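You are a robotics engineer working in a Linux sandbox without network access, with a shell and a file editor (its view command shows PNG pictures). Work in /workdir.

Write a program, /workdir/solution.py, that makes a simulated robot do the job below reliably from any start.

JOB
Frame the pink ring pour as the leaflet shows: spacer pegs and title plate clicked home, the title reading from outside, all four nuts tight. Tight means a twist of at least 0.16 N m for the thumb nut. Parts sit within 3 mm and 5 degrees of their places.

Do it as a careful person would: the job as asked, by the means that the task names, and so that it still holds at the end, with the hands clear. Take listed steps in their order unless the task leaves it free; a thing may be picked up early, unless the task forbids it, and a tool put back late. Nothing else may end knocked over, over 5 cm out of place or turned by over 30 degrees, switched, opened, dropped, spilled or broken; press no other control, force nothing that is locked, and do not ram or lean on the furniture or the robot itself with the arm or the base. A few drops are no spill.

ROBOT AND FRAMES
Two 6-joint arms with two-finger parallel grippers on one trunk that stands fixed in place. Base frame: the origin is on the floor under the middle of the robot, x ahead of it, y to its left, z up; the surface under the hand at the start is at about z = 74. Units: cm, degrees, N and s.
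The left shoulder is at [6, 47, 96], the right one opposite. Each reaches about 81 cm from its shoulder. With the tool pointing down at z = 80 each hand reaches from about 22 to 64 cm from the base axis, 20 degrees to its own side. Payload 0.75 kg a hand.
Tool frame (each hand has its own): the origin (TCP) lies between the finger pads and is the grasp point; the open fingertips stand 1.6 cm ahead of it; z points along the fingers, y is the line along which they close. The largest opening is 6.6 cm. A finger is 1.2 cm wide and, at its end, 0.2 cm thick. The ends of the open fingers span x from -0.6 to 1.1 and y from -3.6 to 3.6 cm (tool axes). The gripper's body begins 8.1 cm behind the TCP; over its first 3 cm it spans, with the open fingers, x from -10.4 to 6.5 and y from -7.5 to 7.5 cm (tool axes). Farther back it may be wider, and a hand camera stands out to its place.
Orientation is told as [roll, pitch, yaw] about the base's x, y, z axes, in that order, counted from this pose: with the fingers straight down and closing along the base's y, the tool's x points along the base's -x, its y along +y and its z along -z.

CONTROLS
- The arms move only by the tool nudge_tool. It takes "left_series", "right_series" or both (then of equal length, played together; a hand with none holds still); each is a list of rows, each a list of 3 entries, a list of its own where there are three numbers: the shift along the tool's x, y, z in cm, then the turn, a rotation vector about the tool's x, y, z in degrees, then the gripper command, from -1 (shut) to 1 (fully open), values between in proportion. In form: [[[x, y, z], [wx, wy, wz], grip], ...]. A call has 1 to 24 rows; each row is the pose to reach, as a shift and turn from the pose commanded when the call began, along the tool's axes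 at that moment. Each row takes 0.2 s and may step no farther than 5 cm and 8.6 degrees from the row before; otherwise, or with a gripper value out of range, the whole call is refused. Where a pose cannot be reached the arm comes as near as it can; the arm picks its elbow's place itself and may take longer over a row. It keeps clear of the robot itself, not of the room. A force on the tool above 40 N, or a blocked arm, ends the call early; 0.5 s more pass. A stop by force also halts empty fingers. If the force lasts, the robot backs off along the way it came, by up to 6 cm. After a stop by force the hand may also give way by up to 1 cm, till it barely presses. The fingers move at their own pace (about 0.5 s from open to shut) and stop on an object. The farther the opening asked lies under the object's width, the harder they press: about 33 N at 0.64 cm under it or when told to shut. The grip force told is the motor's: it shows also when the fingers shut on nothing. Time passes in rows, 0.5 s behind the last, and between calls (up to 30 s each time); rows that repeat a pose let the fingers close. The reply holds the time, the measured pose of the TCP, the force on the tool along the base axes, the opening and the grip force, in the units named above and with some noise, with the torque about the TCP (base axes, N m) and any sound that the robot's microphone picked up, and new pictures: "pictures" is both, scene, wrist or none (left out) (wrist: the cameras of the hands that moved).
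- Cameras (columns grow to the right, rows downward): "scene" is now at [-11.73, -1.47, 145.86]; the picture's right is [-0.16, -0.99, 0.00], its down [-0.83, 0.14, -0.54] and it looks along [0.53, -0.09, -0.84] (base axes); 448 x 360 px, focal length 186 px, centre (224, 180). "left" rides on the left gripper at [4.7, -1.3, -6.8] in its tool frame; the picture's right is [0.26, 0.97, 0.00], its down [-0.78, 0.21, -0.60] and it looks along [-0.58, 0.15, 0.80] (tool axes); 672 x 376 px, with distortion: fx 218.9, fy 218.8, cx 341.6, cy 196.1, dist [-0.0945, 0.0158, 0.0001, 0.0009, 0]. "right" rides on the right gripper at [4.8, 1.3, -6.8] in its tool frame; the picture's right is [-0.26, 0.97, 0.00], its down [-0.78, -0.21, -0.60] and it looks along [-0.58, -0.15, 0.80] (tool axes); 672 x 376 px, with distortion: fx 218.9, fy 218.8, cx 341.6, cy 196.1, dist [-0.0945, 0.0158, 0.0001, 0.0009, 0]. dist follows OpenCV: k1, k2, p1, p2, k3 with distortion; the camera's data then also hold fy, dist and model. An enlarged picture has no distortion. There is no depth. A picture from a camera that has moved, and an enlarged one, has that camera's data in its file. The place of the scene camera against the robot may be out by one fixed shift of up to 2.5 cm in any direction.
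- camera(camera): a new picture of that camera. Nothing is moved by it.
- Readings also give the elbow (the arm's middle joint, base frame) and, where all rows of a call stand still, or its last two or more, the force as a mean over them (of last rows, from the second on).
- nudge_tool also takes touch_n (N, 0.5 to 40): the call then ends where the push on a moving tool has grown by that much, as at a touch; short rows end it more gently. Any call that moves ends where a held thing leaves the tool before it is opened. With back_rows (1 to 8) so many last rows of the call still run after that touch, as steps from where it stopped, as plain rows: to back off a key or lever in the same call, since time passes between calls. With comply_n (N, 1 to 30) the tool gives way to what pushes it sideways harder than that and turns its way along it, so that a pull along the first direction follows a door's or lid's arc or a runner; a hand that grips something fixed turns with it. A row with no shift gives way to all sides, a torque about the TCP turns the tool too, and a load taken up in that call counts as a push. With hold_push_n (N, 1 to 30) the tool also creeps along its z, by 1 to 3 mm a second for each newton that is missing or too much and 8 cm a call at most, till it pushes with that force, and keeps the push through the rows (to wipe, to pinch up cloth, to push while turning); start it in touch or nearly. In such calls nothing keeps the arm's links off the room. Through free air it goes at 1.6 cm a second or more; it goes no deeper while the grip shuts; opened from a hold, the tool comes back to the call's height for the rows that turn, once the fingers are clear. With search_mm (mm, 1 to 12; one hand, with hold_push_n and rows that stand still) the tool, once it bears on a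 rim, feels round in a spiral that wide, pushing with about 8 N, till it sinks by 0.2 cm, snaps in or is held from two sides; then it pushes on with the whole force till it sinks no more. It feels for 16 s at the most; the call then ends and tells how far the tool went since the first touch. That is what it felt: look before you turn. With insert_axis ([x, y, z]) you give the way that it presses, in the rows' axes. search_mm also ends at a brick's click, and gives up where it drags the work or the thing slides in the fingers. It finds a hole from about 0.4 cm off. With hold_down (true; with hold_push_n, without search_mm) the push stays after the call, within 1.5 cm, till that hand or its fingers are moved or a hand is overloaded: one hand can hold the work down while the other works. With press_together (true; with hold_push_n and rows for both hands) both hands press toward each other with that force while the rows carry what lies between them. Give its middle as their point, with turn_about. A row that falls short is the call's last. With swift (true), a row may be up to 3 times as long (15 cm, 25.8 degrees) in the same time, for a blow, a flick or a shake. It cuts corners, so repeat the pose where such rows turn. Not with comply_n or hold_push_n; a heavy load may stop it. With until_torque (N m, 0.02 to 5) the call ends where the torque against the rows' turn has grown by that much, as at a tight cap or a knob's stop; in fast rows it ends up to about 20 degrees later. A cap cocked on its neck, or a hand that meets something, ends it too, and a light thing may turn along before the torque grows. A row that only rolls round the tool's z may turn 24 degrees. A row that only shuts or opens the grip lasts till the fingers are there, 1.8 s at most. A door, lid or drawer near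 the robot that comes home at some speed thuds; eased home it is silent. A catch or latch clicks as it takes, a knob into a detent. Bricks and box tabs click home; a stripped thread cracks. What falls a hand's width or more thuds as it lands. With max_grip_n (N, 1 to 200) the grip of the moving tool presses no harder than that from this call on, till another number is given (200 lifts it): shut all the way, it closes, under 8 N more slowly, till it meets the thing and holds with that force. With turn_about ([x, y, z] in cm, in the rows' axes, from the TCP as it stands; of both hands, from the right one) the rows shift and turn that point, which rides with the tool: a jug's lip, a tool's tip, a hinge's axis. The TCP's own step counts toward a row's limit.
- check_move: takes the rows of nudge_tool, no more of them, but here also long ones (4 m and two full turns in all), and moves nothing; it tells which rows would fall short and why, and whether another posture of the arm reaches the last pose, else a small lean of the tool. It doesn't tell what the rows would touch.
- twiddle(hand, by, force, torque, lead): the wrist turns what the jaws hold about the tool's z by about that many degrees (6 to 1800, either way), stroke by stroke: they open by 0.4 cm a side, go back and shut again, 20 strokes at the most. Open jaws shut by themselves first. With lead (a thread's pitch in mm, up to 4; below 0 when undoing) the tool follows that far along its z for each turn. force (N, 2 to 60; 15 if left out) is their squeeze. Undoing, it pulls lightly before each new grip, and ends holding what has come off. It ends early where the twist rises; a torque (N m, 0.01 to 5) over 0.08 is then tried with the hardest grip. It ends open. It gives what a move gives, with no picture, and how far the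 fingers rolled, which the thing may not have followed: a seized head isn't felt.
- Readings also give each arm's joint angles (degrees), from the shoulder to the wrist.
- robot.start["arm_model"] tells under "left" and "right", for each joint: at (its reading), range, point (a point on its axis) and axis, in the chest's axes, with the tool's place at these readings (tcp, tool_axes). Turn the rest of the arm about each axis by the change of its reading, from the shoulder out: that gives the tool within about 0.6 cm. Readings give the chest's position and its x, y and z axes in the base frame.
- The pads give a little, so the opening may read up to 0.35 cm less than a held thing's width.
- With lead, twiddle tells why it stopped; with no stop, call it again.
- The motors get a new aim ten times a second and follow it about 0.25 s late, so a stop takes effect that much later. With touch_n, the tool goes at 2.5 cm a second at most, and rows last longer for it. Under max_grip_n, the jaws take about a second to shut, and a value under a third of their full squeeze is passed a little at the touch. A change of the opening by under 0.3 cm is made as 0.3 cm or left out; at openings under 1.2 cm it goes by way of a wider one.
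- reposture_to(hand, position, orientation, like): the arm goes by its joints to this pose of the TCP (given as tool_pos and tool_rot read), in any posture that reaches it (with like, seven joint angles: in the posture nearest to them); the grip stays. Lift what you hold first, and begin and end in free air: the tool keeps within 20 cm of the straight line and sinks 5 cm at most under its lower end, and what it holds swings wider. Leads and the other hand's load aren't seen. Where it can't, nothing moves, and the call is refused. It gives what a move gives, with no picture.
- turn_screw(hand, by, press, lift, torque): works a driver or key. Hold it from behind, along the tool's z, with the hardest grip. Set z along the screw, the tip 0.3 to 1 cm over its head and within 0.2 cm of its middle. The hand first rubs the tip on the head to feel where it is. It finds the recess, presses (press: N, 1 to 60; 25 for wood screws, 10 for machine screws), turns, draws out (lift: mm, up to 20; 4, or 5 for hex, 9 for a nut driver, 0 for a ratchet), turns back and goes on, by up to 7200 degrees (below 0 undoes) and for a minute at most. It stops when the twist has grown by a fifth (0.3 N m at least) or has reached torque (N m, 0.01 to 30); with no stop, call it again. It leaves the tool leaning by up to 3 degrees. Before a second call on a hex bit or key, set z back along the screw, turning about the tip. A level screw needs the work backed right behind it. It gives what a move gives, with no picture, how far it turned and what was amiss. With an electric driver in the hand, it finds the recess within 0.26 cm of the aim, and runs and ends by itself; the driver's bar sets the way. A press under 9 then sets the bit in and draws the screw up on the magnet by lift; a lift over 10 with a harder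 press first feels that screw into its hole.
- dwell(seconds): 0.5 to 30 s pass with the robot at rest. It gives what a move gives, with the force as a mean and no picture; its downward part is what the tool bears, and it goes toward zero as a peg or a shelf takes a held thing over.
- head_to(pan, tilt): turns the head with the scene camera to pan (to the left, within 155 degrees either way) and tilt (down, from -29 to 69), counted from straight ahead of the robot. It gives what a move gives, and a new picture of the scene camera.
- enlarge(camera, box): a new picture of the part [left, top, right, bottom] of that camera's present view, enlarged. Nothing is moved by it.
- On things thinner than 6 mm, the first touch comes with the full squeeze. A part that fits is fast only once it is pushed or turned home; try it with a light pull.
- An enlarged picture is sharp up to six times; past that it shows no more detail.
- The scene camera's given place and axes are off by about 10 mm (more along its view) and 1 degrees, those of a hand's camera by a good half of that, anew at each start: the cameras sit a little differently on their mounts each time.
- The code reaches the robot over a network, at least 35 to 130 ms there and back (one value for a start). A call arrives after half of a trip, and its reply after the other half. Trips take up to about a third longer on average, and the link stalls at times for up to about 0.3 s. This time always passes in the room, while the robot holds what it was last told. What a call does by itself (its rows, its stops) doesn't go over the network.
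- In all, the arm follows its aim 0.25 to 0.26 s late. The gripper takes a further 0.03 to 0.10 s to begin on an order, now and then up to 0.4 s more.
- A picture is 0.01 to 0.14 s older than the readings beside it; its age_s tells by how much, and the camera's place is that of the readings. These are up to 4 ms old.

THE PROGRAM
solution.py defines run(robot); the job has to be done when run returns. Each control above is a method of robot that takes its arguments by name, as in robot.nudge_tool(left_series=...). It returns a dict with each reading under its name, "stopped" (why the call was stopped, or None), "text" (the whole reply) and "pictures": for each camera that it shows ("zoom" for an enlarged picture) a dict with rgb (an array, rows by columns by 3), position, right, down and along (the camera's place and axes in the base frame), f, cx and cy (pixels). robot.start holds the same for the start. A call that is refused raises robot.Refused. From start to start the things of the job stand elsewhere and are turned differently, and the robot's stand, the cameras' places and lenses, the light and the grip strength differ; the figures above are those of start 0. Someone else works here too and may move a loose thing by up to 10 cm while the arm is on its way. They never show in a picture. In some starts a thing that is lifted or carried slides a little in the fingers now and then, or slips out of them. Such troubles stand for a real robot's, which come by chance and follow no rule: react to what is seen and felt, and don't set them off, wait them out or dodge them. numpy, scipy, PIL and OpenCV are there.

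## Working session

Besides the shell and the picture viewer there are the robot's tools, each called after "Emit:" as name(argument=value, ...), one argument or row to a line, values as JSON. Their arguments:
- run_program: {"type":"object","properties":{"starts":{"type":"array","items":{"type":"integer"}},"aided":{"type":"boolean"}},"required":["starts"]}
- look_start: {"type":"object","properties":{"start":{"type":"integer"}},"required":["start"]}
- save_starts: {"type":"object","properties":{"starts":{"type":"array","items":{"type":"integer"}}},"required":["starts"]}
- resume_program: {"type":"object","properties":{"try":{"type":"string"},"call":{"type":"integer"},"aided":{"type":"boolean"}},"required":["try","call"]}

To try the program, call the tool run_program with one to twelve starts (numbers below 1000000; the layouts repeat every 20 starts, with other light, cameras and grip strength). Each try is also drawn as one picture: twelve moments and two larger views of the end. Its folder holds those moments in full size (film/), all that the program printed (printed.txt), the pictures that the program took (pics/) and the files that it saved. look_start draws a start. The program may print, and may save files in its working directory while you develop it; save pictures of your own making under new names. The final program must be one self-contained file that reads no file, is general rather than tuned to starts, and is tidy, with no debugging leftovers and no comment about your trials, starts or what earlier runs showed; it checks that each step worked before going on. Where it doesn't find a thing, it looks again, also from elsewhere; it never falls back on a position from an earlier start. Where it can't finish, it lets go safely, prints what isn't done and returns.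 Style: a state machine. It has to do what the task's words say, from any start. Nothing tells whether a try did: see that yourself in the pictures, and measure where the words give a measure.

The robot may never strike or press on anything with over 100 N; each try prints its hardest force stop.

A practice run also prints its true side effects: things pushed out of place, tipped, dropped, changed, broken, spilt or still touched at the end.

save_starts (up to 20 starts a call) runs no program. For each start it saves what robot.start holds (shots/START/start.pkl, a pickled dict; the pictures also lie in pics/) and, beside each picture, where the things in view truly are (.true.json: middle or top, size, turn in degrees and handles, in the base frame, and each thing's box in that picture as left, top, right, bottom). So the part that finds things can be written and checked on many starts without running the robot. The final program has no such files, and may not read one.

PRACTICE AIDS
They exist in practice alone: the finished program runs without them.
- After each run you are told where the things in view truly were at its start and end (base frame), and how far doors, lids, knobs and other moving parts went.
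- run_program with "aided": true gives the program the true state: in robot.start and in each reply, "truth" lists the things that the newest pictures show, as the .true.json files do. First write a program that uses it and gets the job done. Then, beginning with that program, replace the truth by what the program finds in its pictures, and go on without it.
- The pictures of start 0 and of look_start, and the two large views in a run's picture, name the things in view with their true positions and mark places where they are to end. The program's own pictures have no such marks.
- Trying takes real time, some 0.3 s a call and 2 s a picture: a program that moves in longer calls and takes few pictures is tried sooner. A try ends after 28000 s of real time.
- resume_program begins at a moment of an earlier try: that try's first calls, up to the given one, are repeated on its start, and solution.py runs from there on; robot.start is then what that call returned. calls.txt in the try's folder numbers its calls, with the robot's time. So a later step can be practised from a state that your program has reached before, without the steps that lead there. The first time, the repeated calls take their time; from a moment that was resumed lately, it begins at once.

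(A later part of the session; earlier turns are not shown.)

```bash
cd /workdir; cat src/e_survey.py src/f_finding.py src/g_bench.py
```

```text
# ---------------------------------------------------------------------------- finding the way around

TABLE_GUESS = 74.0
HEAD_AIMS = ((0, 50), (0, 42), (12, 50), (-12, 50))


class Overview:
    """The head camera. Its true pose is taken from its view of the frame back."""

    def __init__(self, robot):
        self.robot, self.correction, self.wide = robot, np.eye(4), None

    def look(self, T, low, high):
        """An enlarged picture of a level patch, given by its corners in the axes of T."""
        self.wide.camera = self.correction @ self.wide.told
        pixels = self.wide.pixels(apply(T, [(x, y, 0) for x in (low[0], high[0]) for y in (low[1], high[1])]))
        box = np.clip([pixels.min(0), pixels.max(0) + 1], 0, self.wide.rgb.shape[1::-1]).astype(int).ravel()
        picture = Picture(self.robot.enlarge(camera="scene", box=box.tolist())["pictures"]["zoom"])
        picture.camera = self.correction @ picture.told
        return picture

    def find_back(self):
        """Look for a dark square on lighter ground. Gives the frame back's pose as this camera has it."""
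        self.wide = Picture(self.robot.camera(camera="scene")["pictures"]["scene"])
        z = TABLE_GUESS + 1.7
        grid = np.stack(np.meshgrid(np.arange(20.0, 80), np.arange(-45.0, 46), [z], indexing="ij"), -1)[:, :, 0]
        light = np.log(self.wide.colours(grid).mean(-1) + 5)
        contrast = (cv2.blur(light, (29, 29)) - cv2.blur(light, (21, 21)))[12:-12, 12:-12]
        middle = grid[12:-12, 12:-12][np.unravel_index(contrast.argmax(), contrast.shape)]
        picture = self.look(flat(*middle), (-18, -18), (20, 18))
        fit = best_back(picture, flat(*middle), 30, (0, -5, 5, -12, 12))
        if fit.quality < 0.7:
            raise Setback("the frame back is not to be seen")
        return fit.pose


def best_back(picture, guess, reach, yaws):
    """Fit the bare frame back, freely in space, from a few first guesses."""
    best = None
    for yaw in yaws:
        start = slide_to_edges(picture, BACK, guess @ flat(0, 0, 0, yaw), reach, keep_level=False)
        fit = Fit([picture], BACK, start, (3, 3, 3, 5, 5, 5), (12, 8, 5, 3, 2, 2))
        if best is None or fit.quality > best.quality:
            best = fit
        if best.quality > 0.88:
            break
    return best


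class Calibration:
    """Finds the joints' zero errors, the hand cameras' seats and the frame back's pose from pictures of it."""

    VIEWS = 9
    SPREAD = np.array([3.0] * 6 + [0.5] * 3 + [0.6] * 3)
    NOISE = np.diag(np.array([0.06] * 3 + [0.15] * 3) ** 2)

    def __init__(self, arms, back):
        self.arms, self.views = arms, []
        self.first = np.r_[back[:2, 3], TABLE_GUESS + 1.7, yaw_of(back)]
        self.errors, self.back = np.zeros(28), flat(*self.first)

    def viewpoints(self, arm):
        """Reachable poses from which the hand sees the frame back, as unlike each other as they can be."""
        rng, centre, poses = np.random.default_rng(0), self.back[:3, 3], []
        outward = heading(centre - arm.shoulder)
        while len(poses) < 150:
            R = (lean(outward + rng.uniform(-50, 50), rng.choice([0, 0, 15, 30]))
                 @ rot_z(outward / 2 + rng.uniform(-80, 80)) @ TOOL_DOWN)
            sight = R @ [-0.4, 0, 0.92]
            T = pose(R, centre + [*rng.uniform(-6, 6, 2), 0] + sight / sight[2] * rng.uniform(11, 19))
            if arm.slack(T) > 8:
                poses.append(T)
        joints = np.array([arm.backward(T) for T in poses]) / [8, 15, 25, 20, 20, 50]
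        chosen = [int(np.argmax([T[2, 3] - tilt_of(T @ pose(TOOL_DOWN)) for T in poses]))]
        while len(chosen) < self.VIEWS:
            chosen.append(int(np.linalg.norm(joints[:, None] - joints[chosen], axis=2).min(1).argmax()))
        return [poses[i] for i in chosen[:1] + sorted(chosen[1:], key=lambda i: joints[i, 5])]

    def learn(self, arm):
        """Tells how many pictures could be used."""
        used = 0
        for goal in self.viewpoints(arm):
            arm.travel(goal, 0, rest=3)
            picture = arm.look()
            fit = best_back(picture, self.back, 64 if used == 0 else 30, (0, -4, 4, -8, 8))
            if fit.quality > 0.65 and fit.count > 80:
                weight = np.linalg.inv(np.linalg.cholesky(fit.spread + self.NOISE))
                self.views.append((arm, picture.joints, inverse(picture.camera) @ fit.pose, weight))
                self.solve()
                arm.goal, used = arm.tool(), used + 1
        return used

    def _take(self, errors):
        for arm, own in zip(self.arms, errors[:24].reshape(2, 12)):
            arm.offsets, arm.mount = own[:6].copy(), MOUNTS[arm.name] @ twist(own[6:])
        self.errors, self.back = errors, flat(*(self.first + errors[24:]))

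    def _misses(self, errors):
        self._take(errors)
        misses = [weight @ twist_of(inverse(self.back) @ arm.forward(joints + arm.offsets) @ arm.mount @ seen)
                  for arm, joints, seen, weight in self.views]
        return np.concatenate(misses + [errors / np.r_[self.SPREAD, self.SPREAD, 2, 2, 1, 2]])

    def solve(self):
        self._take(least_squares(self._misses, self.errors, loss="soft_l1", f_scale=2.5, max_nfev=12).x)


# ---------------------------------------------------------------------------- finding the parts

SURE = 0.68  # the least quality of a fit that is believed


class Map:
    """Some pictures redrawn as a map of the work board, true for things at one height above it.

    `red`, `blue` and `light` are logarithmic, and counted from the board's own colour.
    """

    STEP = 0.2

    def __init__(self, pictures, board, height, others):
        xs, ys = np.arange(-20.6, 17, self.STEP), np.arange(-52, 52, self.STEP)
        local = np.stack(np.meshgrid(xs, ys, [height], indexing="ij"), -1)[:, :, 0]
        self.points, self.yaw, self.before_leaflet = apply(board, local), yaw_of(board), local[..., 0] < 15
        colour, nearest = np.ones(local.shape, np.float32), np.full(local.shape[:2], np.inf)
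        for picture in pictures:
            off_centre = abs(picture.pixels(self.points) / picture.rgb.shape[1::-1] - 0.5).max(-1)
            better = picture.shows(self.points) & (off_centre < nearest)
            better[better] = picture.unblocked(self.points[better], others, 0.3)
            colour[better], nearest[better] = picture.colours(self.points)[better], off_centre[better]
        self.seen, logs = nearest < np.inf, np.log(colour + 3)
        layers = np.stack([logs[..., 0] - logs[..., 1], logs[..., 2] - logs[..., 1], logs[..., 1]], -1)
        ground = layers[self.seen & (abs(local[..., 0] + 2) < 15) & (abs(local[..., 1]) < 37)]
        if len(ground) > 100:
            ground = ground[ground[:, 2] > np.percentile(ground[:, 2], 90) - 0.8]
            blueness = ground[:, 1] - ground[:, 0]
            layers -= np.median(ground[blueness >= np.percentile(blueness, 65)], 0)
        self.red, self.blue, self.light = np.moveaxis(layers, -1, 0)

    def like(self, red, blue, spread):
        return np.exp(-((self.red - red) ** 2 + (self.blue - blue) ** 2) / spread ** 2) * self.seen

    def brass(self):
        return np.clip(-self.blue - 1.5 * self.red, 0, 0.4) / 0.4 * (self.red > 0.12) * (self.light > -1) * self.seen

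    def patches(self, field, length, width, least, rim=0.0, clear=0.8):
        """The poses of patches of this size that a field fills, best first. What lies round them counts against."""
        span = np.arange(-length / 2 - 2, length / 2 + 2.1, self.STEP)
        xs, ys = np.meshgrid(span - span.mean(), span - span.mean(), indexing="ij")
        angles, scores = [0] if length == width else np.arange(-90, 90, 60 / length), []

        def off_axis(x, y, angle):
            along, across = np.tensordot(rot_z(-angle)[:2, :2], [x, y], 1)
            return np.hypot(np.maximum(abs(along) - (length - width) / 2, 0), across) - width / 2

        for angle in angles:
            off = off_axis(xs, ys, angle)
            inner, outer = off <= 0, abs(off - clear - 0.4) < 0.4
            kernel = inner / inner.sum() - rim * outer / outer.sum()
            scores.append(cv2.filter2D(field.astype(np.float32), -1, kernel, borderType=cv2.BORDER_CONSTANT))
        best, score, found = np.argmax(scores, 0), np.max(scores, 0), []
        while score.max() > least and len(found) < 8:
            place = np.unravel_index(score.argmax(), score.shape)
            point, yaw = self.points[place], angles[best[place]] + self.yaw
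            found.append(flat(*point, yaw))
            x, y, _ = np.moveaxis(self.points - point, -1, 0)
            score[off_axis(x, y, yaw) < 0.7 * width] = 0
        return found

    def small_things(self, back):
        """Pegs, nuts and the plate, each where it would be if it stood upright on the board."""
        brass = self.brass()
        nuts = self.patches((brass > 0.75) * 1.0, 1.8, 1.8, 0.42, 1.5)
        for T in nuts:
            brass[np.linalg.norm(self.points - T[:3, 3], axis=-1) < 1.7] = 0
        plates = [T @ flat(0, 0, 0, 90) for T in self.patches(np.minimum(brass / 0.45, 1), 5.4, 1.2, 0.25, 0.7)[:1]]
        white = self.like(0.1, -0.1, 0.075) * (self.light > -0.4)
        white[abs(apply(inverse(back), self.points)[..., :2]).max(-1) < 7] *= 0.72  # the grommets are white too
        pegs = self.patches(white * self.before_leaflet, 2.2, 2.2, 0.4, 1.0)
        return [Thing(kind, shift(z=kind.rest - 1) @ T) for kind, found in ((PEGS, pegs), (NUTS, nuts), (PLATES, plates))
                for T in found]


def find_painting(pictures, board, others):
    chart = Map(pictures, board, 4.2, others)
    pink = (chart.red + 0.6 * chart.blue > 0.27) * chart.seen
    fits = []
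    for T in chart.patches(pink, 15, 15, 0.3)[:1]:
        picture = facing(pictures, T)
        for yaw in (0, -8, 8, -18, 18, -30, 30):
            guess = slide_to_edges(picture, PAINTING, T @ flat(0, 0, -1.8, yaw), 24, others)
            fits.append(Fit([picture], PAINTING, guess, (2, 2, 0.1, 0.5, 0.5, 8), others=others))
    best = max(fits, key=lambda fit: fit.quality, default=None)
    return [Thing(PAINTINGS, best.pose)] if best and best.quality > 0.45 else []


def find_rails(pictures, board, others):
    chart, rails = Map(pictures, board, RAIL_HEIGHT, others), []
    for T in chart.patches(chart.like(0.32, -0.48, 0.11), 19, 2.2, 0.45, 0.2, 1.4):
        picture, fits = facing(pictures, T), []
        for shape in (LOWER_RAIL, UPPER_RAIL):
            for along in (-1.5, 1.5):
                guess = slide_to_edges(picture, shape, T @ shift(along, 0, -RAIL_HEIGHT), 12, others)
                fits.append((Fit([picture], shape, guess, (2, 2, 0.15, 4, 0.5, 4), (6, 4, 3, 2), others), shape))
        fit, shape = max(fits, key=lambda pair: pair[0].quality)
        is_rack = np.mean(RACKS[0].gap(apply(inverse(board) @ fit.pose, LOWER_RAILS.footprint)) < 0.5) > 0.4
        is_new = all(abs(apply(inverse(rail.pose), fit.pose[:3, 3])[1]) > 2 for rail in rails)
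        if fit.quality > 0.66 and is_new and not is_rack:
            kind = UPPER_RAILS if shape is UPPER_RAIL else DRILLED_RAILS if is_drilled(picture, fit.pose) else LOWER_RAILS
            rails.append(Thing(kind, fit.pose))
    return rails


def is_drilled(picture, T):
    """Whether a rail has the plate's two dark holes in its top."""
    patch = np.stack(np.meshgrid(np.linspace(-0.7, 0.7, 15), np.linspace(-0.7, 0.7, 15), [RAIL_HEIGHT]), -1)[:, :, 0]
    lights = [picture.colours(apply(T, patch + [x, 0, 0])).mean(-1) for x in (-1.8, 1.8)]
    return all(light.min() < 0.72 * np.median(light) for light in lights)


def facing(pictures, T):
    """The picture that has a place nearest its middle."""
    return min(pictures, key=lambda picture: abs(picture.pixels(T[:3, 3]) / picture.rgb.shape[1::-1] - 0.5).max())


def legibility(picture, T):
    """How much the plate's face looks like its title, read the right way round."""
    face = np.stack(np.meshgrid(np.arange(0.45, -0.5, -0.05), np.arange(2.7, -2.75, -0.05), [0], indexing="ij"), -1)
    ink = -picture.colours(apply(T, face[:, :, 0])).mean(-1)
    return cv2.matchTemplate(ink, np.repeat(TITLE, 2, 0), cv2.TM_CCOEFF_NORMED).max()


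def examine(thing, view, others, freedom=None):
    """Fit a thing to a hand's view of it: a wide picture and, for a small thing, an enlarged one."""
    kind, freedom = thing.kind, thing.kind.lying if freedom is None else freedom
    upright, rng = levelled(thing.pose, thing.pose[2, 3]), np.random.default_rng(0)

    def slid(guess, picture):
        scale = picture.focal[0] / np.linalg.norm(guess[:3, 3] - picture.camera[:3, 3])
        return slide_to_edges(picture, kind.shape, guess, int(1.5 * scale), others, keep_level=not kind.small)

    def refined(guess):
        fit = Fit(view[-1:] if kind.small else view, kind.shape, guess, freedom, (12, 8, 5, 3, 3), others)
        if kind is PLATES:
            fit.pose = max(fit.pose, fit.pose @ flat(0, 0, 0, 180), key=lambda T: legibility(view[-1], T))
            fit.quality = min(fit.quality, legibility(view[-1], fit.pose)) + 0.1
        fit.quality *= min(fit.count / 45, 1)
        return fit

    def shaken(guess):
        return guess @ twist(rng.normal(size=6) * np.minimum(freedom, [0.3] * 3 + [15] * 3) * 0.7)

    def ranked(fits):
        return sorted(fits, key=lambda fit: -fit.quality)

    def best_of(guesses):
        rough = ranked(Fit(view[:1], kind.shape, slid(T, view[0]), freedom, (6, 4, 3, 2, 2), others) for T in guesses)
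        fits = ranked(map(refined, guesses[:1] + [fit.pose for fit in rough[:3]]))
        for k, guess in enumerate(guesses + [shaken(guesses[k % len(guesses)]) for k in range(14)]):
            if fits[0].quality < 0.88:
                fits = ranked(fits + [refined(slid(guess, view[-1])), refined(shaken(fits[k % 2].pose))])
        return fits[0]

    best = best_of([thing.pose] + [upright @ T for T in kind.tilts])
    if kind.fallen and best.quality < 0.8:
        other = best_of([upright @ T for T in kind.fallen])
        return other if other.quality > best.quality + 0.05 else best
    return best


# ---------------------------------------------------------------------------- what lies where

PIVOT, SWEEP = (1.4, 1.3), 15.6  # where on the board the frame can be turned, and the radius that this takes


class Bench:
    """What is known of the work board: the frame, which of its seats are filled, and the loose things."""

    def __init__(self, overview, back, seen_back):
        self.overview = overview
        self.home = self.back = self.seen_back = back
        self.filled, self.loose = [], []
        overview.correction = back @ inverse(seen_back)
        self.board = back @ shift(z=-BACK_HEIGHT)
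        self._find_board()

    def _fit_board(self, pictures, freedom, least):
        """The board's pose, if it is found, from at least so many guesses round where it was."""
        fits = []
        for x, y in sorted(np.ndindex(9, 9), key=lambda step: np.hypot(step[0] - 4, step[1] - 4)):
            guess = self.board @ shift(2.5 * (x - 4), 2.5 * (y - 4))
            fits.append(Fit(pictures, BOARD + RACKS, guess, freedom, (16, 12, 8, 5, 3, 2), [(SLAB, self.back)]))
            best = max(fits, key=lambda fit: fit.quality)
            if best.quality > 0.6 and len(fits) >= least:
                return best.pose
        return None

    def _find_board(self):
        """Fit the board. Being wide, it also tells the head camera's slant better than the frame back does."""
        pictures = self._tiles()
        board = self._fit_board(pictures, (3, 3, 1, 2, 2, 3), 1)
        if board is not None:
            guess = slide_to_edges(pictures[1], BACK, board @ levelled(inverse(board) @ self.back, BACK_HEIGHT), 12)
            change = self.back @ inverse(Fit(pictures, BACK, guess, (2, 2, 0.01, 0.01, 0.01, 3)).pose)
            self.board = levelled(change @ board, self.board[2, 3])
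            self.overview.correction = change @ self.overview.correction

    def _tiles(self):
        return [self.overview.look(self.board @ shift(z=1), (-21, y - 17), (17, y + 17)) for y in (-31, 0, 31)]

    def frame(self):
        """The shape of the frame as far as it is built."""
        parts = [SEATS[i] for i in self.filled]
        hidden = PAINTING_SEAT in parts
        return SLAB + STUDS + ([] if hidden else GROMMETS) + [
            solid.placed(seat.pose) for seat in parts if not (hidden and seat.kind is PEGS) for solid in seat.kind.shape]

    def open_seats(self, seats):
        return [seat for seat in seats if SEATS.index(seat) not in self.filled]

    def fill(self, seat):
        self.filled.append(SEATS.index(seat))

    def ground(self):
        return [(BOARD + TABLE, self.board), (SLAB, self.back)]

    def obstacles(self, but=None):
        return ([(RACKS + BARS + LEAFLET, self.board), (self.frame()[len(SLAB):], self.back)]
                + [thing.solid() for thing in self.loose if thing is not but])

    def screens(self, but=None):
        """What may hide a thing from a camera."""
        return [(RACKS, self.board), (self.frame(), self.back)] + [
            thing.solid() for thing in self.loose if thing is not but and not thing.kind.small]

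    def station(self, yaw):
        """The frame's pose on the spot where it can be turned."""
        return flat(*apply(self.board, (*PIVOT, BACK_HEIGHT)), yaw)

    def drawn_out(self, station, azimuth, farthest):
        """The frame's pose when it is drawn from a station in some direction, as far as there is room."""
        rim = np.array([(x, y, -0.7) for x in np.linspace(-11, 11, 23) for y in np.linspace(-11, 11, 23)
                        if max(abs(x), abs(y)) > 10.9])
        poses = [shift(*rot_z(azimuth) @ [way, 0, 0]) @ station for way in range(farthest + 1)]
        others = [(RACKS + BARS, self.board)] + [thing.solid() for thing in self.loose
                                                 if self.sweep_gap(thing.kind, thing.pose) > 0.1]
        rims = np.array([apply(T, rim) for T in poses])
        blocked = (least_gap(rims, others) < 0.9) | (apply(inverse(self.board), rims)[..., 0].min(1) < BOARD[0].low[0])
        return poses[max(np.r_[blocked, True].argmax() - 1, 0)]

    def sweep_gap(self, kind, T):
        return np.hypot(*(apply(T, kind.footprint) - self.station(0)[:3, 3])[:, :2].T).min() - SWEEP

    def free_spots(self, thing):
        """Level places on the board for a thing, clear of the other things and of the turning frame."""
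        kind = thing.kind
        yaws = (0,) if len(kind.turns) > 2 else range(0, 360 // len(kind.turns), 45)
        spots = [self.board @ flat(x, y, kind.rest, yaw)
                 for x in np.arange(-16.4, 9, 2.4) for y in np.arange(-35, 36, 1.5) for yaw in yaws]
        feet = np.array([apply(T, kind.footprint) for T in spots])
        local = apply(inverse(self.board), feet)[..., :2]
        inside = (local > BOARD[0].low[:2] + 0.6) & (local < BOARD[0].high[:2] - 0.6)
        clear = least_gap(feet, self.obstacles(thing) + [(SLAB, self.back), (SLAB, self.home)]) > 1.3
        return [T for T, free in zip(spots, inside.all((1, 2)) & clear) if free and self.sweep_gap(kind, T) > 1]

    def watch(self, arm=None, others=()):
        """Find the frame with the head's camera: first where it was, then farther and farther off.

        Gives the picture, or None if the frame is not to be seen in it.
        """
        picture = self.overview.look(shift(*self.back[:3, 3]), (-16, -17), (20, 17))
        picture.blockers = [(hand_solids(arm.width) + [HOUSING], arm.tool())] if arm else []
        shape, freedom = self.frame(), (1.5, 1.5, 0.02, 0.1, 0.1, 3)
        best = Fit([picture], shape, self.back, freedom, others=others)
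        tries = [(0.76, 24, yaw) for yaw in (0, -5, 5, -12, 12)] + [(0.6, 130, yaw) for yaw in range(-42, 43, 7)]
        for enough, reach, yaw in tries:
            if best.quality < enough:
                guess = slide_to_edges(picture, shape, self.back @ flat(0, 0, 0, yaw), reach, others)
                best = max(best, Fit([picture], shape, guess, freedom, others=others),
                           key=lambda fit: fit.quality * (fit.count > 100))
        if best.quality < 0.55 or best.count <= 100:
            return None
        self.back = self.seen_back = levelled(best.pose, self.home[2, 3])
        return picture

    def locate(self, arm, wide, others=()):
        """Find where the frame is for a hand, in its picture. Gives the head's pictures of it, tied to that view."""
        picture, shape = self.watch(arm, others), self.frame()
        fits = [Fit([wide], shape, guess, (0.3, 0.3, 0.1, 0.3, 0.3, 0.6), others=others)
                for guess in (self.back, slide_to_edges(wide, shape, self.back, 14, others))]
        fits = [fit for fit in fits if fit.quality > 0.45 and near(fit.pose, self.back, 0.6 if picture else 2, 2.5)]
        self.seen_back = max(fits, key=lambda fit: fit.quality).pose if fits else self.back
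        if picture is None:
            return []
        picture.camera = self.seen_back @ inverse(self.back) @ picture.camera
        return [picture]

    def things(self, kind):
        return [thing for thing in self.loose if thing.kind is kind]

    def spot_things(self, pictures):
        """The loose things in some pictures, as far as seats are open for them."""
        built, found = [(self.frame()[len(SLAB):], self.back)], []
        if self.open_seats([PAINTING_SEAT]):
            found += find_painting(pictures, self.board, built)
        if self.open_seats(LOWER_SEATS + UPPER_SEATS):
            found += find_rails(pictures, self.board, [(RACKS, self.board), (self.frame(), self.back)]
                                + [thing.solid() for thing in found])
        hiding = built + [thing.solid() for thing in found]
        found += Map(pictures, self.board, 1.0, hiding).small_things(self.back)
        return [thing for thing in found if any(seat.kind is thing.kind for seat in self.open_seats(SEATS))]

    def survey(self):
        """Find the frame and the board, and list the loose things, with the head's camera."""
        if self.watch() is None:
            raise Setback("the frame is not to be seen")
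        pictures = self._tiles()
        board = self._fit_board(pictures, (3, 3, 0.02, 0.1, 0.1, 3), 9)
        if board is not None:
            self.board = levelled(board, self.board[2, 3])
        self.loose = self.spot_things(pictures)
```

```bash
cd /workdir; cat src/i_turning.py src/j_fitting.py
```

```text
# ---------------------------------------------------------------------------- turning the frame

class Turner:
    """The frame's far side is out of reach, so the frame is turned on the board by one of its mounted rails."""

    def __init__(self, hands):
        self.hands, self.bench = hands, hands.bench
        self.dead_ends = []  # places of seats to which no part could be brought
        self.tried = []  # where the frame was to be brought since a seat was last filled

    def seat_cost(self, seat, back, fetching):
        """How awkward it is to fill a seat while the frame lies at `back`. `fetching` has each arm's cost for that."""
        best = np.inf
        for arm, fetch in zip(self.hands.arms, fetching):
            if arm.stretch(back @ seat.pose @ holding(UP)) < 6:
                tools = [(cost, back @ seat.pose @ spin @ hold) for cost, _, hold in seat.kind.mounting
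                         for spin in seat.kind.turns]
                best = min(best, fetch + min(cost + arm.strain(T) + arm.stretch(T) for cost, T in tools))
        return best

    def fetching(self, kind):
        """What it costs each arm to get a part of some kind, at worst by way of the other arm."""
        ways = [cheapest(self.hands.way(arm, thing, None, kind.mounting) for thing in self.bench.things(kind))
                for arm in self.hands.arms]
        return [min(way.cost / 2 if way else np.inf, 4 + kind.size / 8) for way in ways]

    def plan(self, seats):
        """The frame pose from which to fill the next of some seats, and that seat. A second one in reach counts too."""
        bench, options = self.bench, []
        fetching = {kind: self.fetching(kind) for kind in {seat.kind for seat in seats}}
        stations = [bench.station(yaw_of(bench.home) + yaw) for yaw in range(0, 360, 15)]
        stations += [bench.drawn_out(T, *way) for T in stations for way in ((130, 8), (-130, 8), (-100, 14))]
        for back in [bench.back] + (stations + [bench.home] if self.handles() else []):
            costs = np.array([self.seat_cost(seat, back, fetching[seat.kind]) for seat in seats])
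            costs += [4 * sum(near(back @ seat.pose, T, 2.5, 15) for T in self.dead_ends) for seat in seats]
            swing = wrap(yaw_of(back) - yaw_of(bench.back))
            effort = (back is not bench.back) * (2.5 + abs(swing) / 90 + 0.1 * (swing > 0) + distance(back, stations[0]) / 10
                                                 + 2 * sum(near(back, T, 2, 10) for T in self.tried))
            options.append((costs.min() + effort + np.minimum(np.sort(costs)[1:2], 4).sum() / 2, back, seats[costs.argmin()]))
        return min(options, key=lambda option: option[0])[1:]

    def handles(self):
        return [seat for seat in LOWER_SEATS + UPPER_SEATS if not self.bench.open_seats([seat])]

    def route(self, goal):
        """Poses of the frame, close together, from where it is to a goal."""
        start, poses = self.bench.back, []
        stations = [self.bench.station(yaw_of(T)) for T in (start, goal)] if angle_between(start, goal) > 10 else []
        corners = [start] + [T for T in stations if not near(T, start, 2.2, 1)] + [goal]
        for a, b in zip(corners, corners[1:]):
            n = int(max(distance(a, b) / 0.7, angle_between(a, b) / 4)) + 1
            poses += [between(a, b, (i + 1) / n) for i in range(n)]
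        return poses

    def in_the_way(self):
        """The things that the turning frame would hit, but for those that were looked for there in vain."""
        return [thing for thing in self.bench.loose if self.bench.sweep_gap(thing.kind, thing.pose) < 0.1
                and sum(distance(thing.pose, T @ shift(*TIP)) < 2.5 for T in self.hands.failures) < 2]

    def _best_grip(self, route):
        """The arm, the rail and the hold (in the frame's axes) that get farthest along a route, and how far that is."""
        bench, best = self.bench, (-np.inf, None)
        for seat in self.handles():
            if seat.kind is DRILLED_RAILS and not bench.open_seats([PLATE_SEAT]):
                holds = [hold for hold in seat.kind.holds if abs(apply(hold[2], TIP)[0]) > 4]
            else:
                holds = seat.kind.holds
            grips = [(cost, seat.pose @ spin @ hold) for cost, _, hold in holds for spin in seat.kind.turns]
            for arm in self.hands.arms:
                costs = self.hands.costs(arm, [bench.back @ grip for _, grip in grips], 2.4, Thing(seat.kind, None))
                for (own_cost, grip), cost in zip(grips, costs):
                    n = 0
                    while cost < np.inf and n < len(route) and arm.slack(route[n] @ grip) > 9:
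                        n += 1
                    score = 0.6 * n + 4 * (n == len(route)) - cost - own_cost / 2
                    if n > 1 and score > best[0]:
                        best = score, arm, seat, grip, n
        if best[1] is None:
            raise Setback("no hand can turn the frame")
        return best[1:]

    def _lead(self, poses):
        """Lead the gripped frame through a few poses. Tells whether it followed.

        The rail twists between the fingers, so the hold is taken afresh from where the head last saw the frame.
        """
        arm, bench = self.hands.arm, self.bench
        path = [T @ inverse(bench.back) @ arm.goal for T in poses]
        if min(map(arm.slack, path)) < 3:
            return False
        carried = inverse(arm.tool()) @ bench.back
        arm.follow(path, rest=1)
        bench.back = levelled(arm.tool() @ carried, bench.home[2, 3])
        bench.watch(arm)
        return near(bench.back, poses[-1], 2.6, 12) and arm.width < 2.65

    def drag(self, goal):
        """Take the frame toward a goal, as far as one grip allows."""
        hands, bench, route = self.hands, self.bench, self.route(goal)
        arm, seat, grip, count = self._best_grip(route)
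        hands.use(arm)
        arm.set_opening(2.4 + seat.kind.spare)
        hands.go(bench.back @ grip @ shift(z=-4))
        expected = bench.back
        bench.locate(arm, arm.look())
        if not near(expected, bench.back, 1.5, 5):
            return
        hands.grasp(bench.seen_back @ grip, 2.4, "rail")
        arm.move(shift(z=0.25) @ arm.goal)
        cuts = [0, *range(2, count, 4), count]
        if all(self._lead(route[a:b]) for a, b in zip(cuts, cuts[1:])):
            for _ in range(2):
                if not near(bench.back, route[count - 1], 0.6, 2.5):
                    self._lead([between(bench.back, route[count - 1], share) for share in (0.5, 1)])
        along = seat.pose[:3, 0]
        slip = (apply(inverse(bench.back) @ arm.tool(), TIP) - apply(grip, TIP)) @ along
        arm.move(bench.back @ shift(*slip * along + seat.outward(0.45)) @ grip, 0.5, rest=1)
        arm.open_to(2.4 + seat.kind.spare)
        arm.withdraw(4)
        bench.watch(arm)


# ---------------------------------------------------------------------------- fitting the parts

TIGHT, SNUG = 0.22, 0.1  # N m
PITCH, STROKE, NUT_OPENING = 0.1, 138, 3.6
DRAWING_OUT = ((6.2, -0.3, 23, 0.3, 2), (7.2, -0.4, 26, 0.4, 0), (8.6, -0.3, 33, 0.4, 0), (9.6, 6.2, 33, 1.5, 0))


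def edgewise(y, z, pitch, skew, width=WIDEST):
    """The tool pose that points at the picture's left edge and has its lower fingertip at (0, y, z)."""
    R = turn((pitch, 0, 0)) @ rot_z(skew) @ turn((90, 0, 0))
    return pose(R, np.array([0, y, z + 1.5 * R[2, 0]]) - R @ (TIP - [0, width / 2, 0]))


def propped(angle):
    """The picture with its left edge raised, and the rim of its right edge against the pegs' cones."""
    return shift(0, -5.45, 0) @ twist([0, 0, 0, angle, 0, 0]) @ shift(0, 5.55, 0)


class Fitter:
    """Puts each kind of part on its seat and makes it fast. `fast` tells whether the last one clicked or got tight."""

    def __init__(self, hands):
        self.hands, self.bench = hands, hands.bench
        self.fast, self.torque, self.presses, self.skew = False, TIGHT, 0, 0

    def insert(self, place):
        """Bring the held part into its place on the frame. Tells whether it went in; if so, it has been let go."""
        self.fast, self.torque, self.presses = False, TIGHT, 0
        self.hands.arm.heard.clear()
        skills = {PEGS: self._insert_peg, PLATES: self._insert_plate, NUTS: self._start_nut, PAINTINGS: self._insert_painting}
        return skills.get(self.hands.thing.kind, self._insert_rail)(place)

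    def measure(self, seat, wide):
        """Where the part on a seat is, in that seat's axes, as seen by a hand. None if it is not there."""
        hands, bench, kind = self.hands, self.bench, seat.kind
        thing = Thing(kind, bench.back @ seat.pose)
        overhead = bench.locate(hands.arm, wide, [thing.solid()])
        place = thing.pose = bench.seen_back @ seat.pose
        view = hands.view(wide, thing)
        if kind.small or kind is PAINTINGS:
            fit = examine(thing, view, bench.screens())
        else:
            fits = [Fit(view + overhead, kind.shape, shift(z=z) @ place, (0.1, 0.1, 0.3, 1, 2, 0.5), others=bench.screens())
                    for z in (0, 1.3)]
            fit = max(fits, key=lambda fit: fit.quality)
        if fit.quality < (SURE if kind.small else 0.5):
            return None
        return min((inverse(place) @ fit.pose @ spin for spin in kind.turns), key=lambda T: abs(yaw_of(T)))

    # pegs and plate

    def _click(self, point):
        """Push harder and harder, until the part snaps in."""
        arm = self.hands.arm
        for force in (5, 10, 14, 18, 22, 26):
            arm.push(-force * UP, point)
            self.fast = "snap" in " ".join(arm.heard)
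            if self.fast:
                break

    def _push_in(self, target, pins):
        """Feel the pins, whose tips are at a point of the held part, into their holes and click them home."""
        hands = self.hands
        hands.line_up(target, 1.05, pins)
        hands.bring(target, 0.75, 0.25)
        hands.arm.rub(0.22, 0.4)
        self._click(apply(hands.held, pins))
        if self.fast or hands.height_over(target) < 0.4:
            hands.let_go()
            return True
        hands.arm.push(np.zeros(3), rest=0)
        return False

    def _insert_peg(self, place):
        return self._push_in(self.hands.hover(place, 1.9)[0], (0, 0, -1.5))

    def _insert_plate(self, place):
        """The rail has play on its studs, so its holes are measured on their own."""
        hands, seat = self.hands, LOWER_SEATS[0].pose
        _, view = hands.hover(place, 2.4)
        rail = Fit(view, LOWER_RAIL[:1] + PLATE_HOLES, self.bench.seen_back @ seat, (0.05, 0.05, 0.01, 0.05, 0.05, 0.2),
                   (8, 5, 3, 3), [hands.thing.solid()])
        return self._push_in(rail.pose @ inverse(seat) @ place, (0, 0, -1.1))

    def _best_tool(self, tools, width, kind):
        """Choose an arm and one of some tool poses, each given with a cost of its own. Gives its index."""
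        hands = self.hands
        costs = np.array([hands.costs(arm, [T for _, T in tools], width, Thing(kind, None)) + [cost for cost, _ in tools]
                          + 2 * (arm is not hands.arm) for arm in hands.arms])
        if costs.min() == np.inf:
            raise Setback(f"no hand reaches the {kind.name} on the frame")
        arm, index = np.unravel_index(costs.argmin(), costs.shape)
        hands.use(hands.arms[arm])
        return index

    def press(self, kind, seen):
        """Press the plate or a peg home with the fingertips. One that is pressed in full makes no second click."""
        width = 1.7 if kind is PEGS else 0
        tools = [(abs(tilt) / 8, levelled(seen, seen[2, 3]) @ holding((0, 0, abs(tilt) / 100), spin, tilt))
                 for spin in range(0, 360, 30) for tilt in (-24, -12, 0, 12, 24)]
        goal, arm = tools[self._best_tool(tools, width, PLATES)][1], self.hands.arm
        arm.set_opening(width)
        arm.heard.clear()
        self.hands.go(shift(z=2) @ goal)
        arm.line_up(shift(z=0.25) @ goal)
        arm.move(shift(z=-0.3) @ goal, 0.25, rest=2)
        self._click(TIP)
        self.presses += 1
        self.fast |= self.presses > 1
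        arm.push(np.zeros(3), rest=0)
        arm.set_opening(3)
        arm.withdraw(7)

    # rails

    def _insert_rail(self, place):
        """Thread the rail onto its studs, and slide it down bearing outward, so that the laps pass each other."""
        hands = self.hands
        lap = hands.thing.kind.shape[1].low[2]
        top = STUD_TOP - lap
        target, _ = hands.hover(place, top + 1.3)
        hands.line_up(target, top + 0.25, (0, 0, lap), 0.25)
        if hands.feel_down(target, top - 0.7, True) > top - 0.5:
            return False
        outward = shift(*self.bench.back[:3, :3] @ unit(place[:3, 3]) * 0.4)
        hands.arm.move(outward @ hands.arm.goal)
        if hands.feel_down(outward @ target, 0.15, False) > 0.45:
            return False
        hands.let_go()
        return True

    # nuts

    def _start_nut(self, place):
        """Rub the nut about on its stud's tip until it sinks onto it, and give it a first half turn."""
        hands, arm = self.hands, self.hands.arm
        target, _ = hands.hover(place, 2.3)
        foot = np.array([0, 0, -1.2])
        hands.line_up(target, 1.4, foot)
        hands.bring(target, 1.0, 0.2)
        arm.rub(0.2, 0.55)
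        for radius in (0.25, 0.4):
            if hands.height_over(target) > 0.68:
                miss = apply(target, foot) - apply(arm.tool() @ hands.held, foot)
                arm.shift_by_wrist(apply(hands.held, foot), miss * [1, 1, 0])
                arm.rub(radius, 0.05)
        if hands.height_over(target) > 0.72:
            return False
        hold, room = inverse(target) @ arm.goal, 155 - arm.wrist_roll()
        arm.follow([target @ flat(0, 0, -PITCH * angle / 360, -angle) @ hold for angle in np.arange(0, min(room, 200), 8)], 1)
        hands.let_go()
        return True

    def tighten(self, nut, height):
        """Run a nut down stroke by stroke, from a height over its seat, and turn it slowly once it is snug."""
        hands, place = self.hands, levelled(nut, nut[2, 3] - height)
        tools = [(0, place @ flat(0, 0, 0.1, yaw) @ NUT_GRIP) for yaw in range(0, 360, 45)]
        goal, arm = tools[self._best_tool(tools, 2.0, NUTS)][1], hands.arm
        goal = goal @ flat(0, 0, 0, -arm.side * arm.joints_for(goal)[5])
        arm.set_opening(NUT_OPENING)
        hands.go(shift(z=2.2) @ goal)
        with hands.trying(goal):
            hands.reach_round(goal, NUTS.name)
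        arm.relax()
        for _ in range(12):
            if height > 0.12:
                arm.roll_to(-STROKE)
            place, centred = self._centre_on_nut(place, height)
            if not centred:
                break
            start = arm.wrist_roll()
            hands.shut_on(2.0, NUTS.name)
            snug = arm.roll_to(STROKE, 23 if height > 0.3 else 11.5, until_torque=SNUG)
            height = max(height - PITCH * (arm.wrist_roll() - start) / 360, 0.13)
            arm.open_to(NUT_OPENING)
            if snug:
                self._last_turn()
                break
        arm.withdraw()

    def _centre_on_nut(self, place, height):
        """Keep the open fingers round the nut, which takes the frame along if it is gripped askew."""
        arm = self.hands.arm
        fit = Fit([arm.look()], NUT, shift(z=height) @ place, (0.3, 0.3, 0.1, 1, 1, 0.1), (6, 4, 3, 2))
        if fit.quality > 0.6:
            place = flat(*fit.pose[:2, 3], place[2, 3])
        grip = np.array([0, 0, 1.2])
        miss = (place[:3, 3] - apply(arm.tool(), grip)) * [1, 1, 0]
        if 0.1 < np.linalg.norm(miss) < 0.6:
            arm.shift_by_wrist(grip, miss)
        over_rail = apply(arm.tool(), TIP)[2] - place[2, 3] + 1.2
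        return place, np.linalg.norm(miss) < 0.6 and 0.1 < over_rail < 0.75

    def _last_turn(self):
        arm = self.hands.arm
        if arm.wrist_roll() > 60:
            arm.roll_to(60)
        self.hands.shut_on(2.0, NUTS.name)
        torque, self.torque = self.torque, max(self.torque - 0.015, 0.19)
        self.fast = arm.roll_to(arm.wrist_roll() + 39, 3, until_torque=torque)
        arm.open_to(NUT_OPENING)

    # the picture

    def _best_skew(self, arm, origin):
        """How far askew the hand must come so as to reach both the picture and its place."""
        place = self.bench.back @ PAINTING_SEAT.pose
        ways = [(origin, (9.8, 1.6, 21)), (origin, (5.2, -0.9, 20))] + [(place, way[:3]) for way in DRAWING_OUT]
        return max((0, 5, 10, 15), key=lambda skew: min(9, *(arm.slack(T @ edgewise(*way, skew)) for T, way in ways)))

    def take_painting(self, thing):
        """The picture is wider than the hand opens, so the left hand takes it by its edge, from the side."""
        hands, arm = self.hands, self.hands.arms[0]
        arm.set_opening(WIDEST)
        fit = examine(thing, [hands.look_from(apply(thing.pose, (0, 2, 1.8)), 12, [arm])], ())
        if fit.quality < 0.6:
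            hands.failures.append(arm.goal)
            raise Setback("the picture is not where it was seen")
        T = thing.pose = levelled(fit.pose, fit.pose[2, 3])
        skew = self.skew = self._best_skew(arm, T)
        arm.travel(T @ edgewise(9.8, 1.6, 21, skew), CARRY_HEIGHT + 2.5, rest=2)
        arm.line_up(T @ edgewise(9.2, -0.85, 20, skew), TIP - [0, WIDEST / 2, 0], tolerance=0.2, spin_tolerance=3)
        arm.move(T @ edgewise(5.2, -0.9, 20, skew), 0.8, rest=2)
        for width in (5.2, 3.8, 2.6, 0):
            arm.open_to(width)
        if abs(arm.width - 1.75) > 0.4:
            raise Setback("the fingers missed the picture")
        hands.lift(thing, inverse(edgewise(4.85, 0.9, 0, skew, 0)), shift(z=4.8) @ arm.goal)

    def _insert_painting(self, place):
        target, _ = self.hands.hover(place @ propped(19), 4.4)
        self.hands.line_up(target, 1.3, (0, -5.55, 0), 0.8)
        self.lay_painting(target @ inverse(propped(19)))
        return True

    def lay_painting(self, place):
        """Set the picture's right edge down, lower its left edge, and draw the lower finger out from under it."""
        hands, arm = self.hands, self.hands.arm
        hands.bring(place @ propped(19), 0, 0.3)
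        lower, higher = (apply(place @ propped(angle), (0, 5.5, 0.9)) for angle in (12, 19))
        arm.move(shift(*lower - higher) @ arm.goal, 0.3, rest=2)
        hands.thing = None
        for width in (2.4, 3.2, 4.2, 5.4, WIDEST):
            arm.open_to(width)
        for y, z, pitch, step, rest in DRAWING_OUT:
            arm.move(place @ edgewise(y, z, pitch, self.skew), step, rest)

    def nudge_painting(self, seen):
        """Push the edge that stands out most to its place, so that the picture drops over the cones."""
        place, pushes = self.bench.seen_back @ PAINTING_SEAT.pose, []
        for side in (flat(0, 0, 0, yaw) for yaw in range(0, 360, 90)):
            for point in ((7.6, -4.5, 0), (7.6, 0, 0), (7.6, 4.5, 0)):
                excess, _, rise = apply(inverse(place @ side) @ seen @ side, point) - point
                pushes += [(abs(tilt) / 12 + abs(point[1]) / 20 - 12 * excess, excess, place @ side,
                            holding((7.75, point[1], max(rise, 0) + 0.9), spin, tilt))
                           for spin in (-90, 90) for tilt in (-24, -12, 0, 12, 24)]
        _, excess, side, touch = pushes[self._best_tool([(cost, side @ touch) for cost, _, side, touch in pushes], 0, PLATES)]
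        arm, start = self.hands.arm, side @ shift(excess + 0.7) @ touch
        arm.set_opening(0)
        self.hands.go(shift(z=3) @ start)
        arm.line_up(start, tolerance=0.15, spin_tolerance=4)
        arm.move(side @ shift(-0.15) @ touch, 0.15, rest=3)
        arm.move(side @ shift(0.6) @ touch, 0.4)
        arm.withdraw()
```

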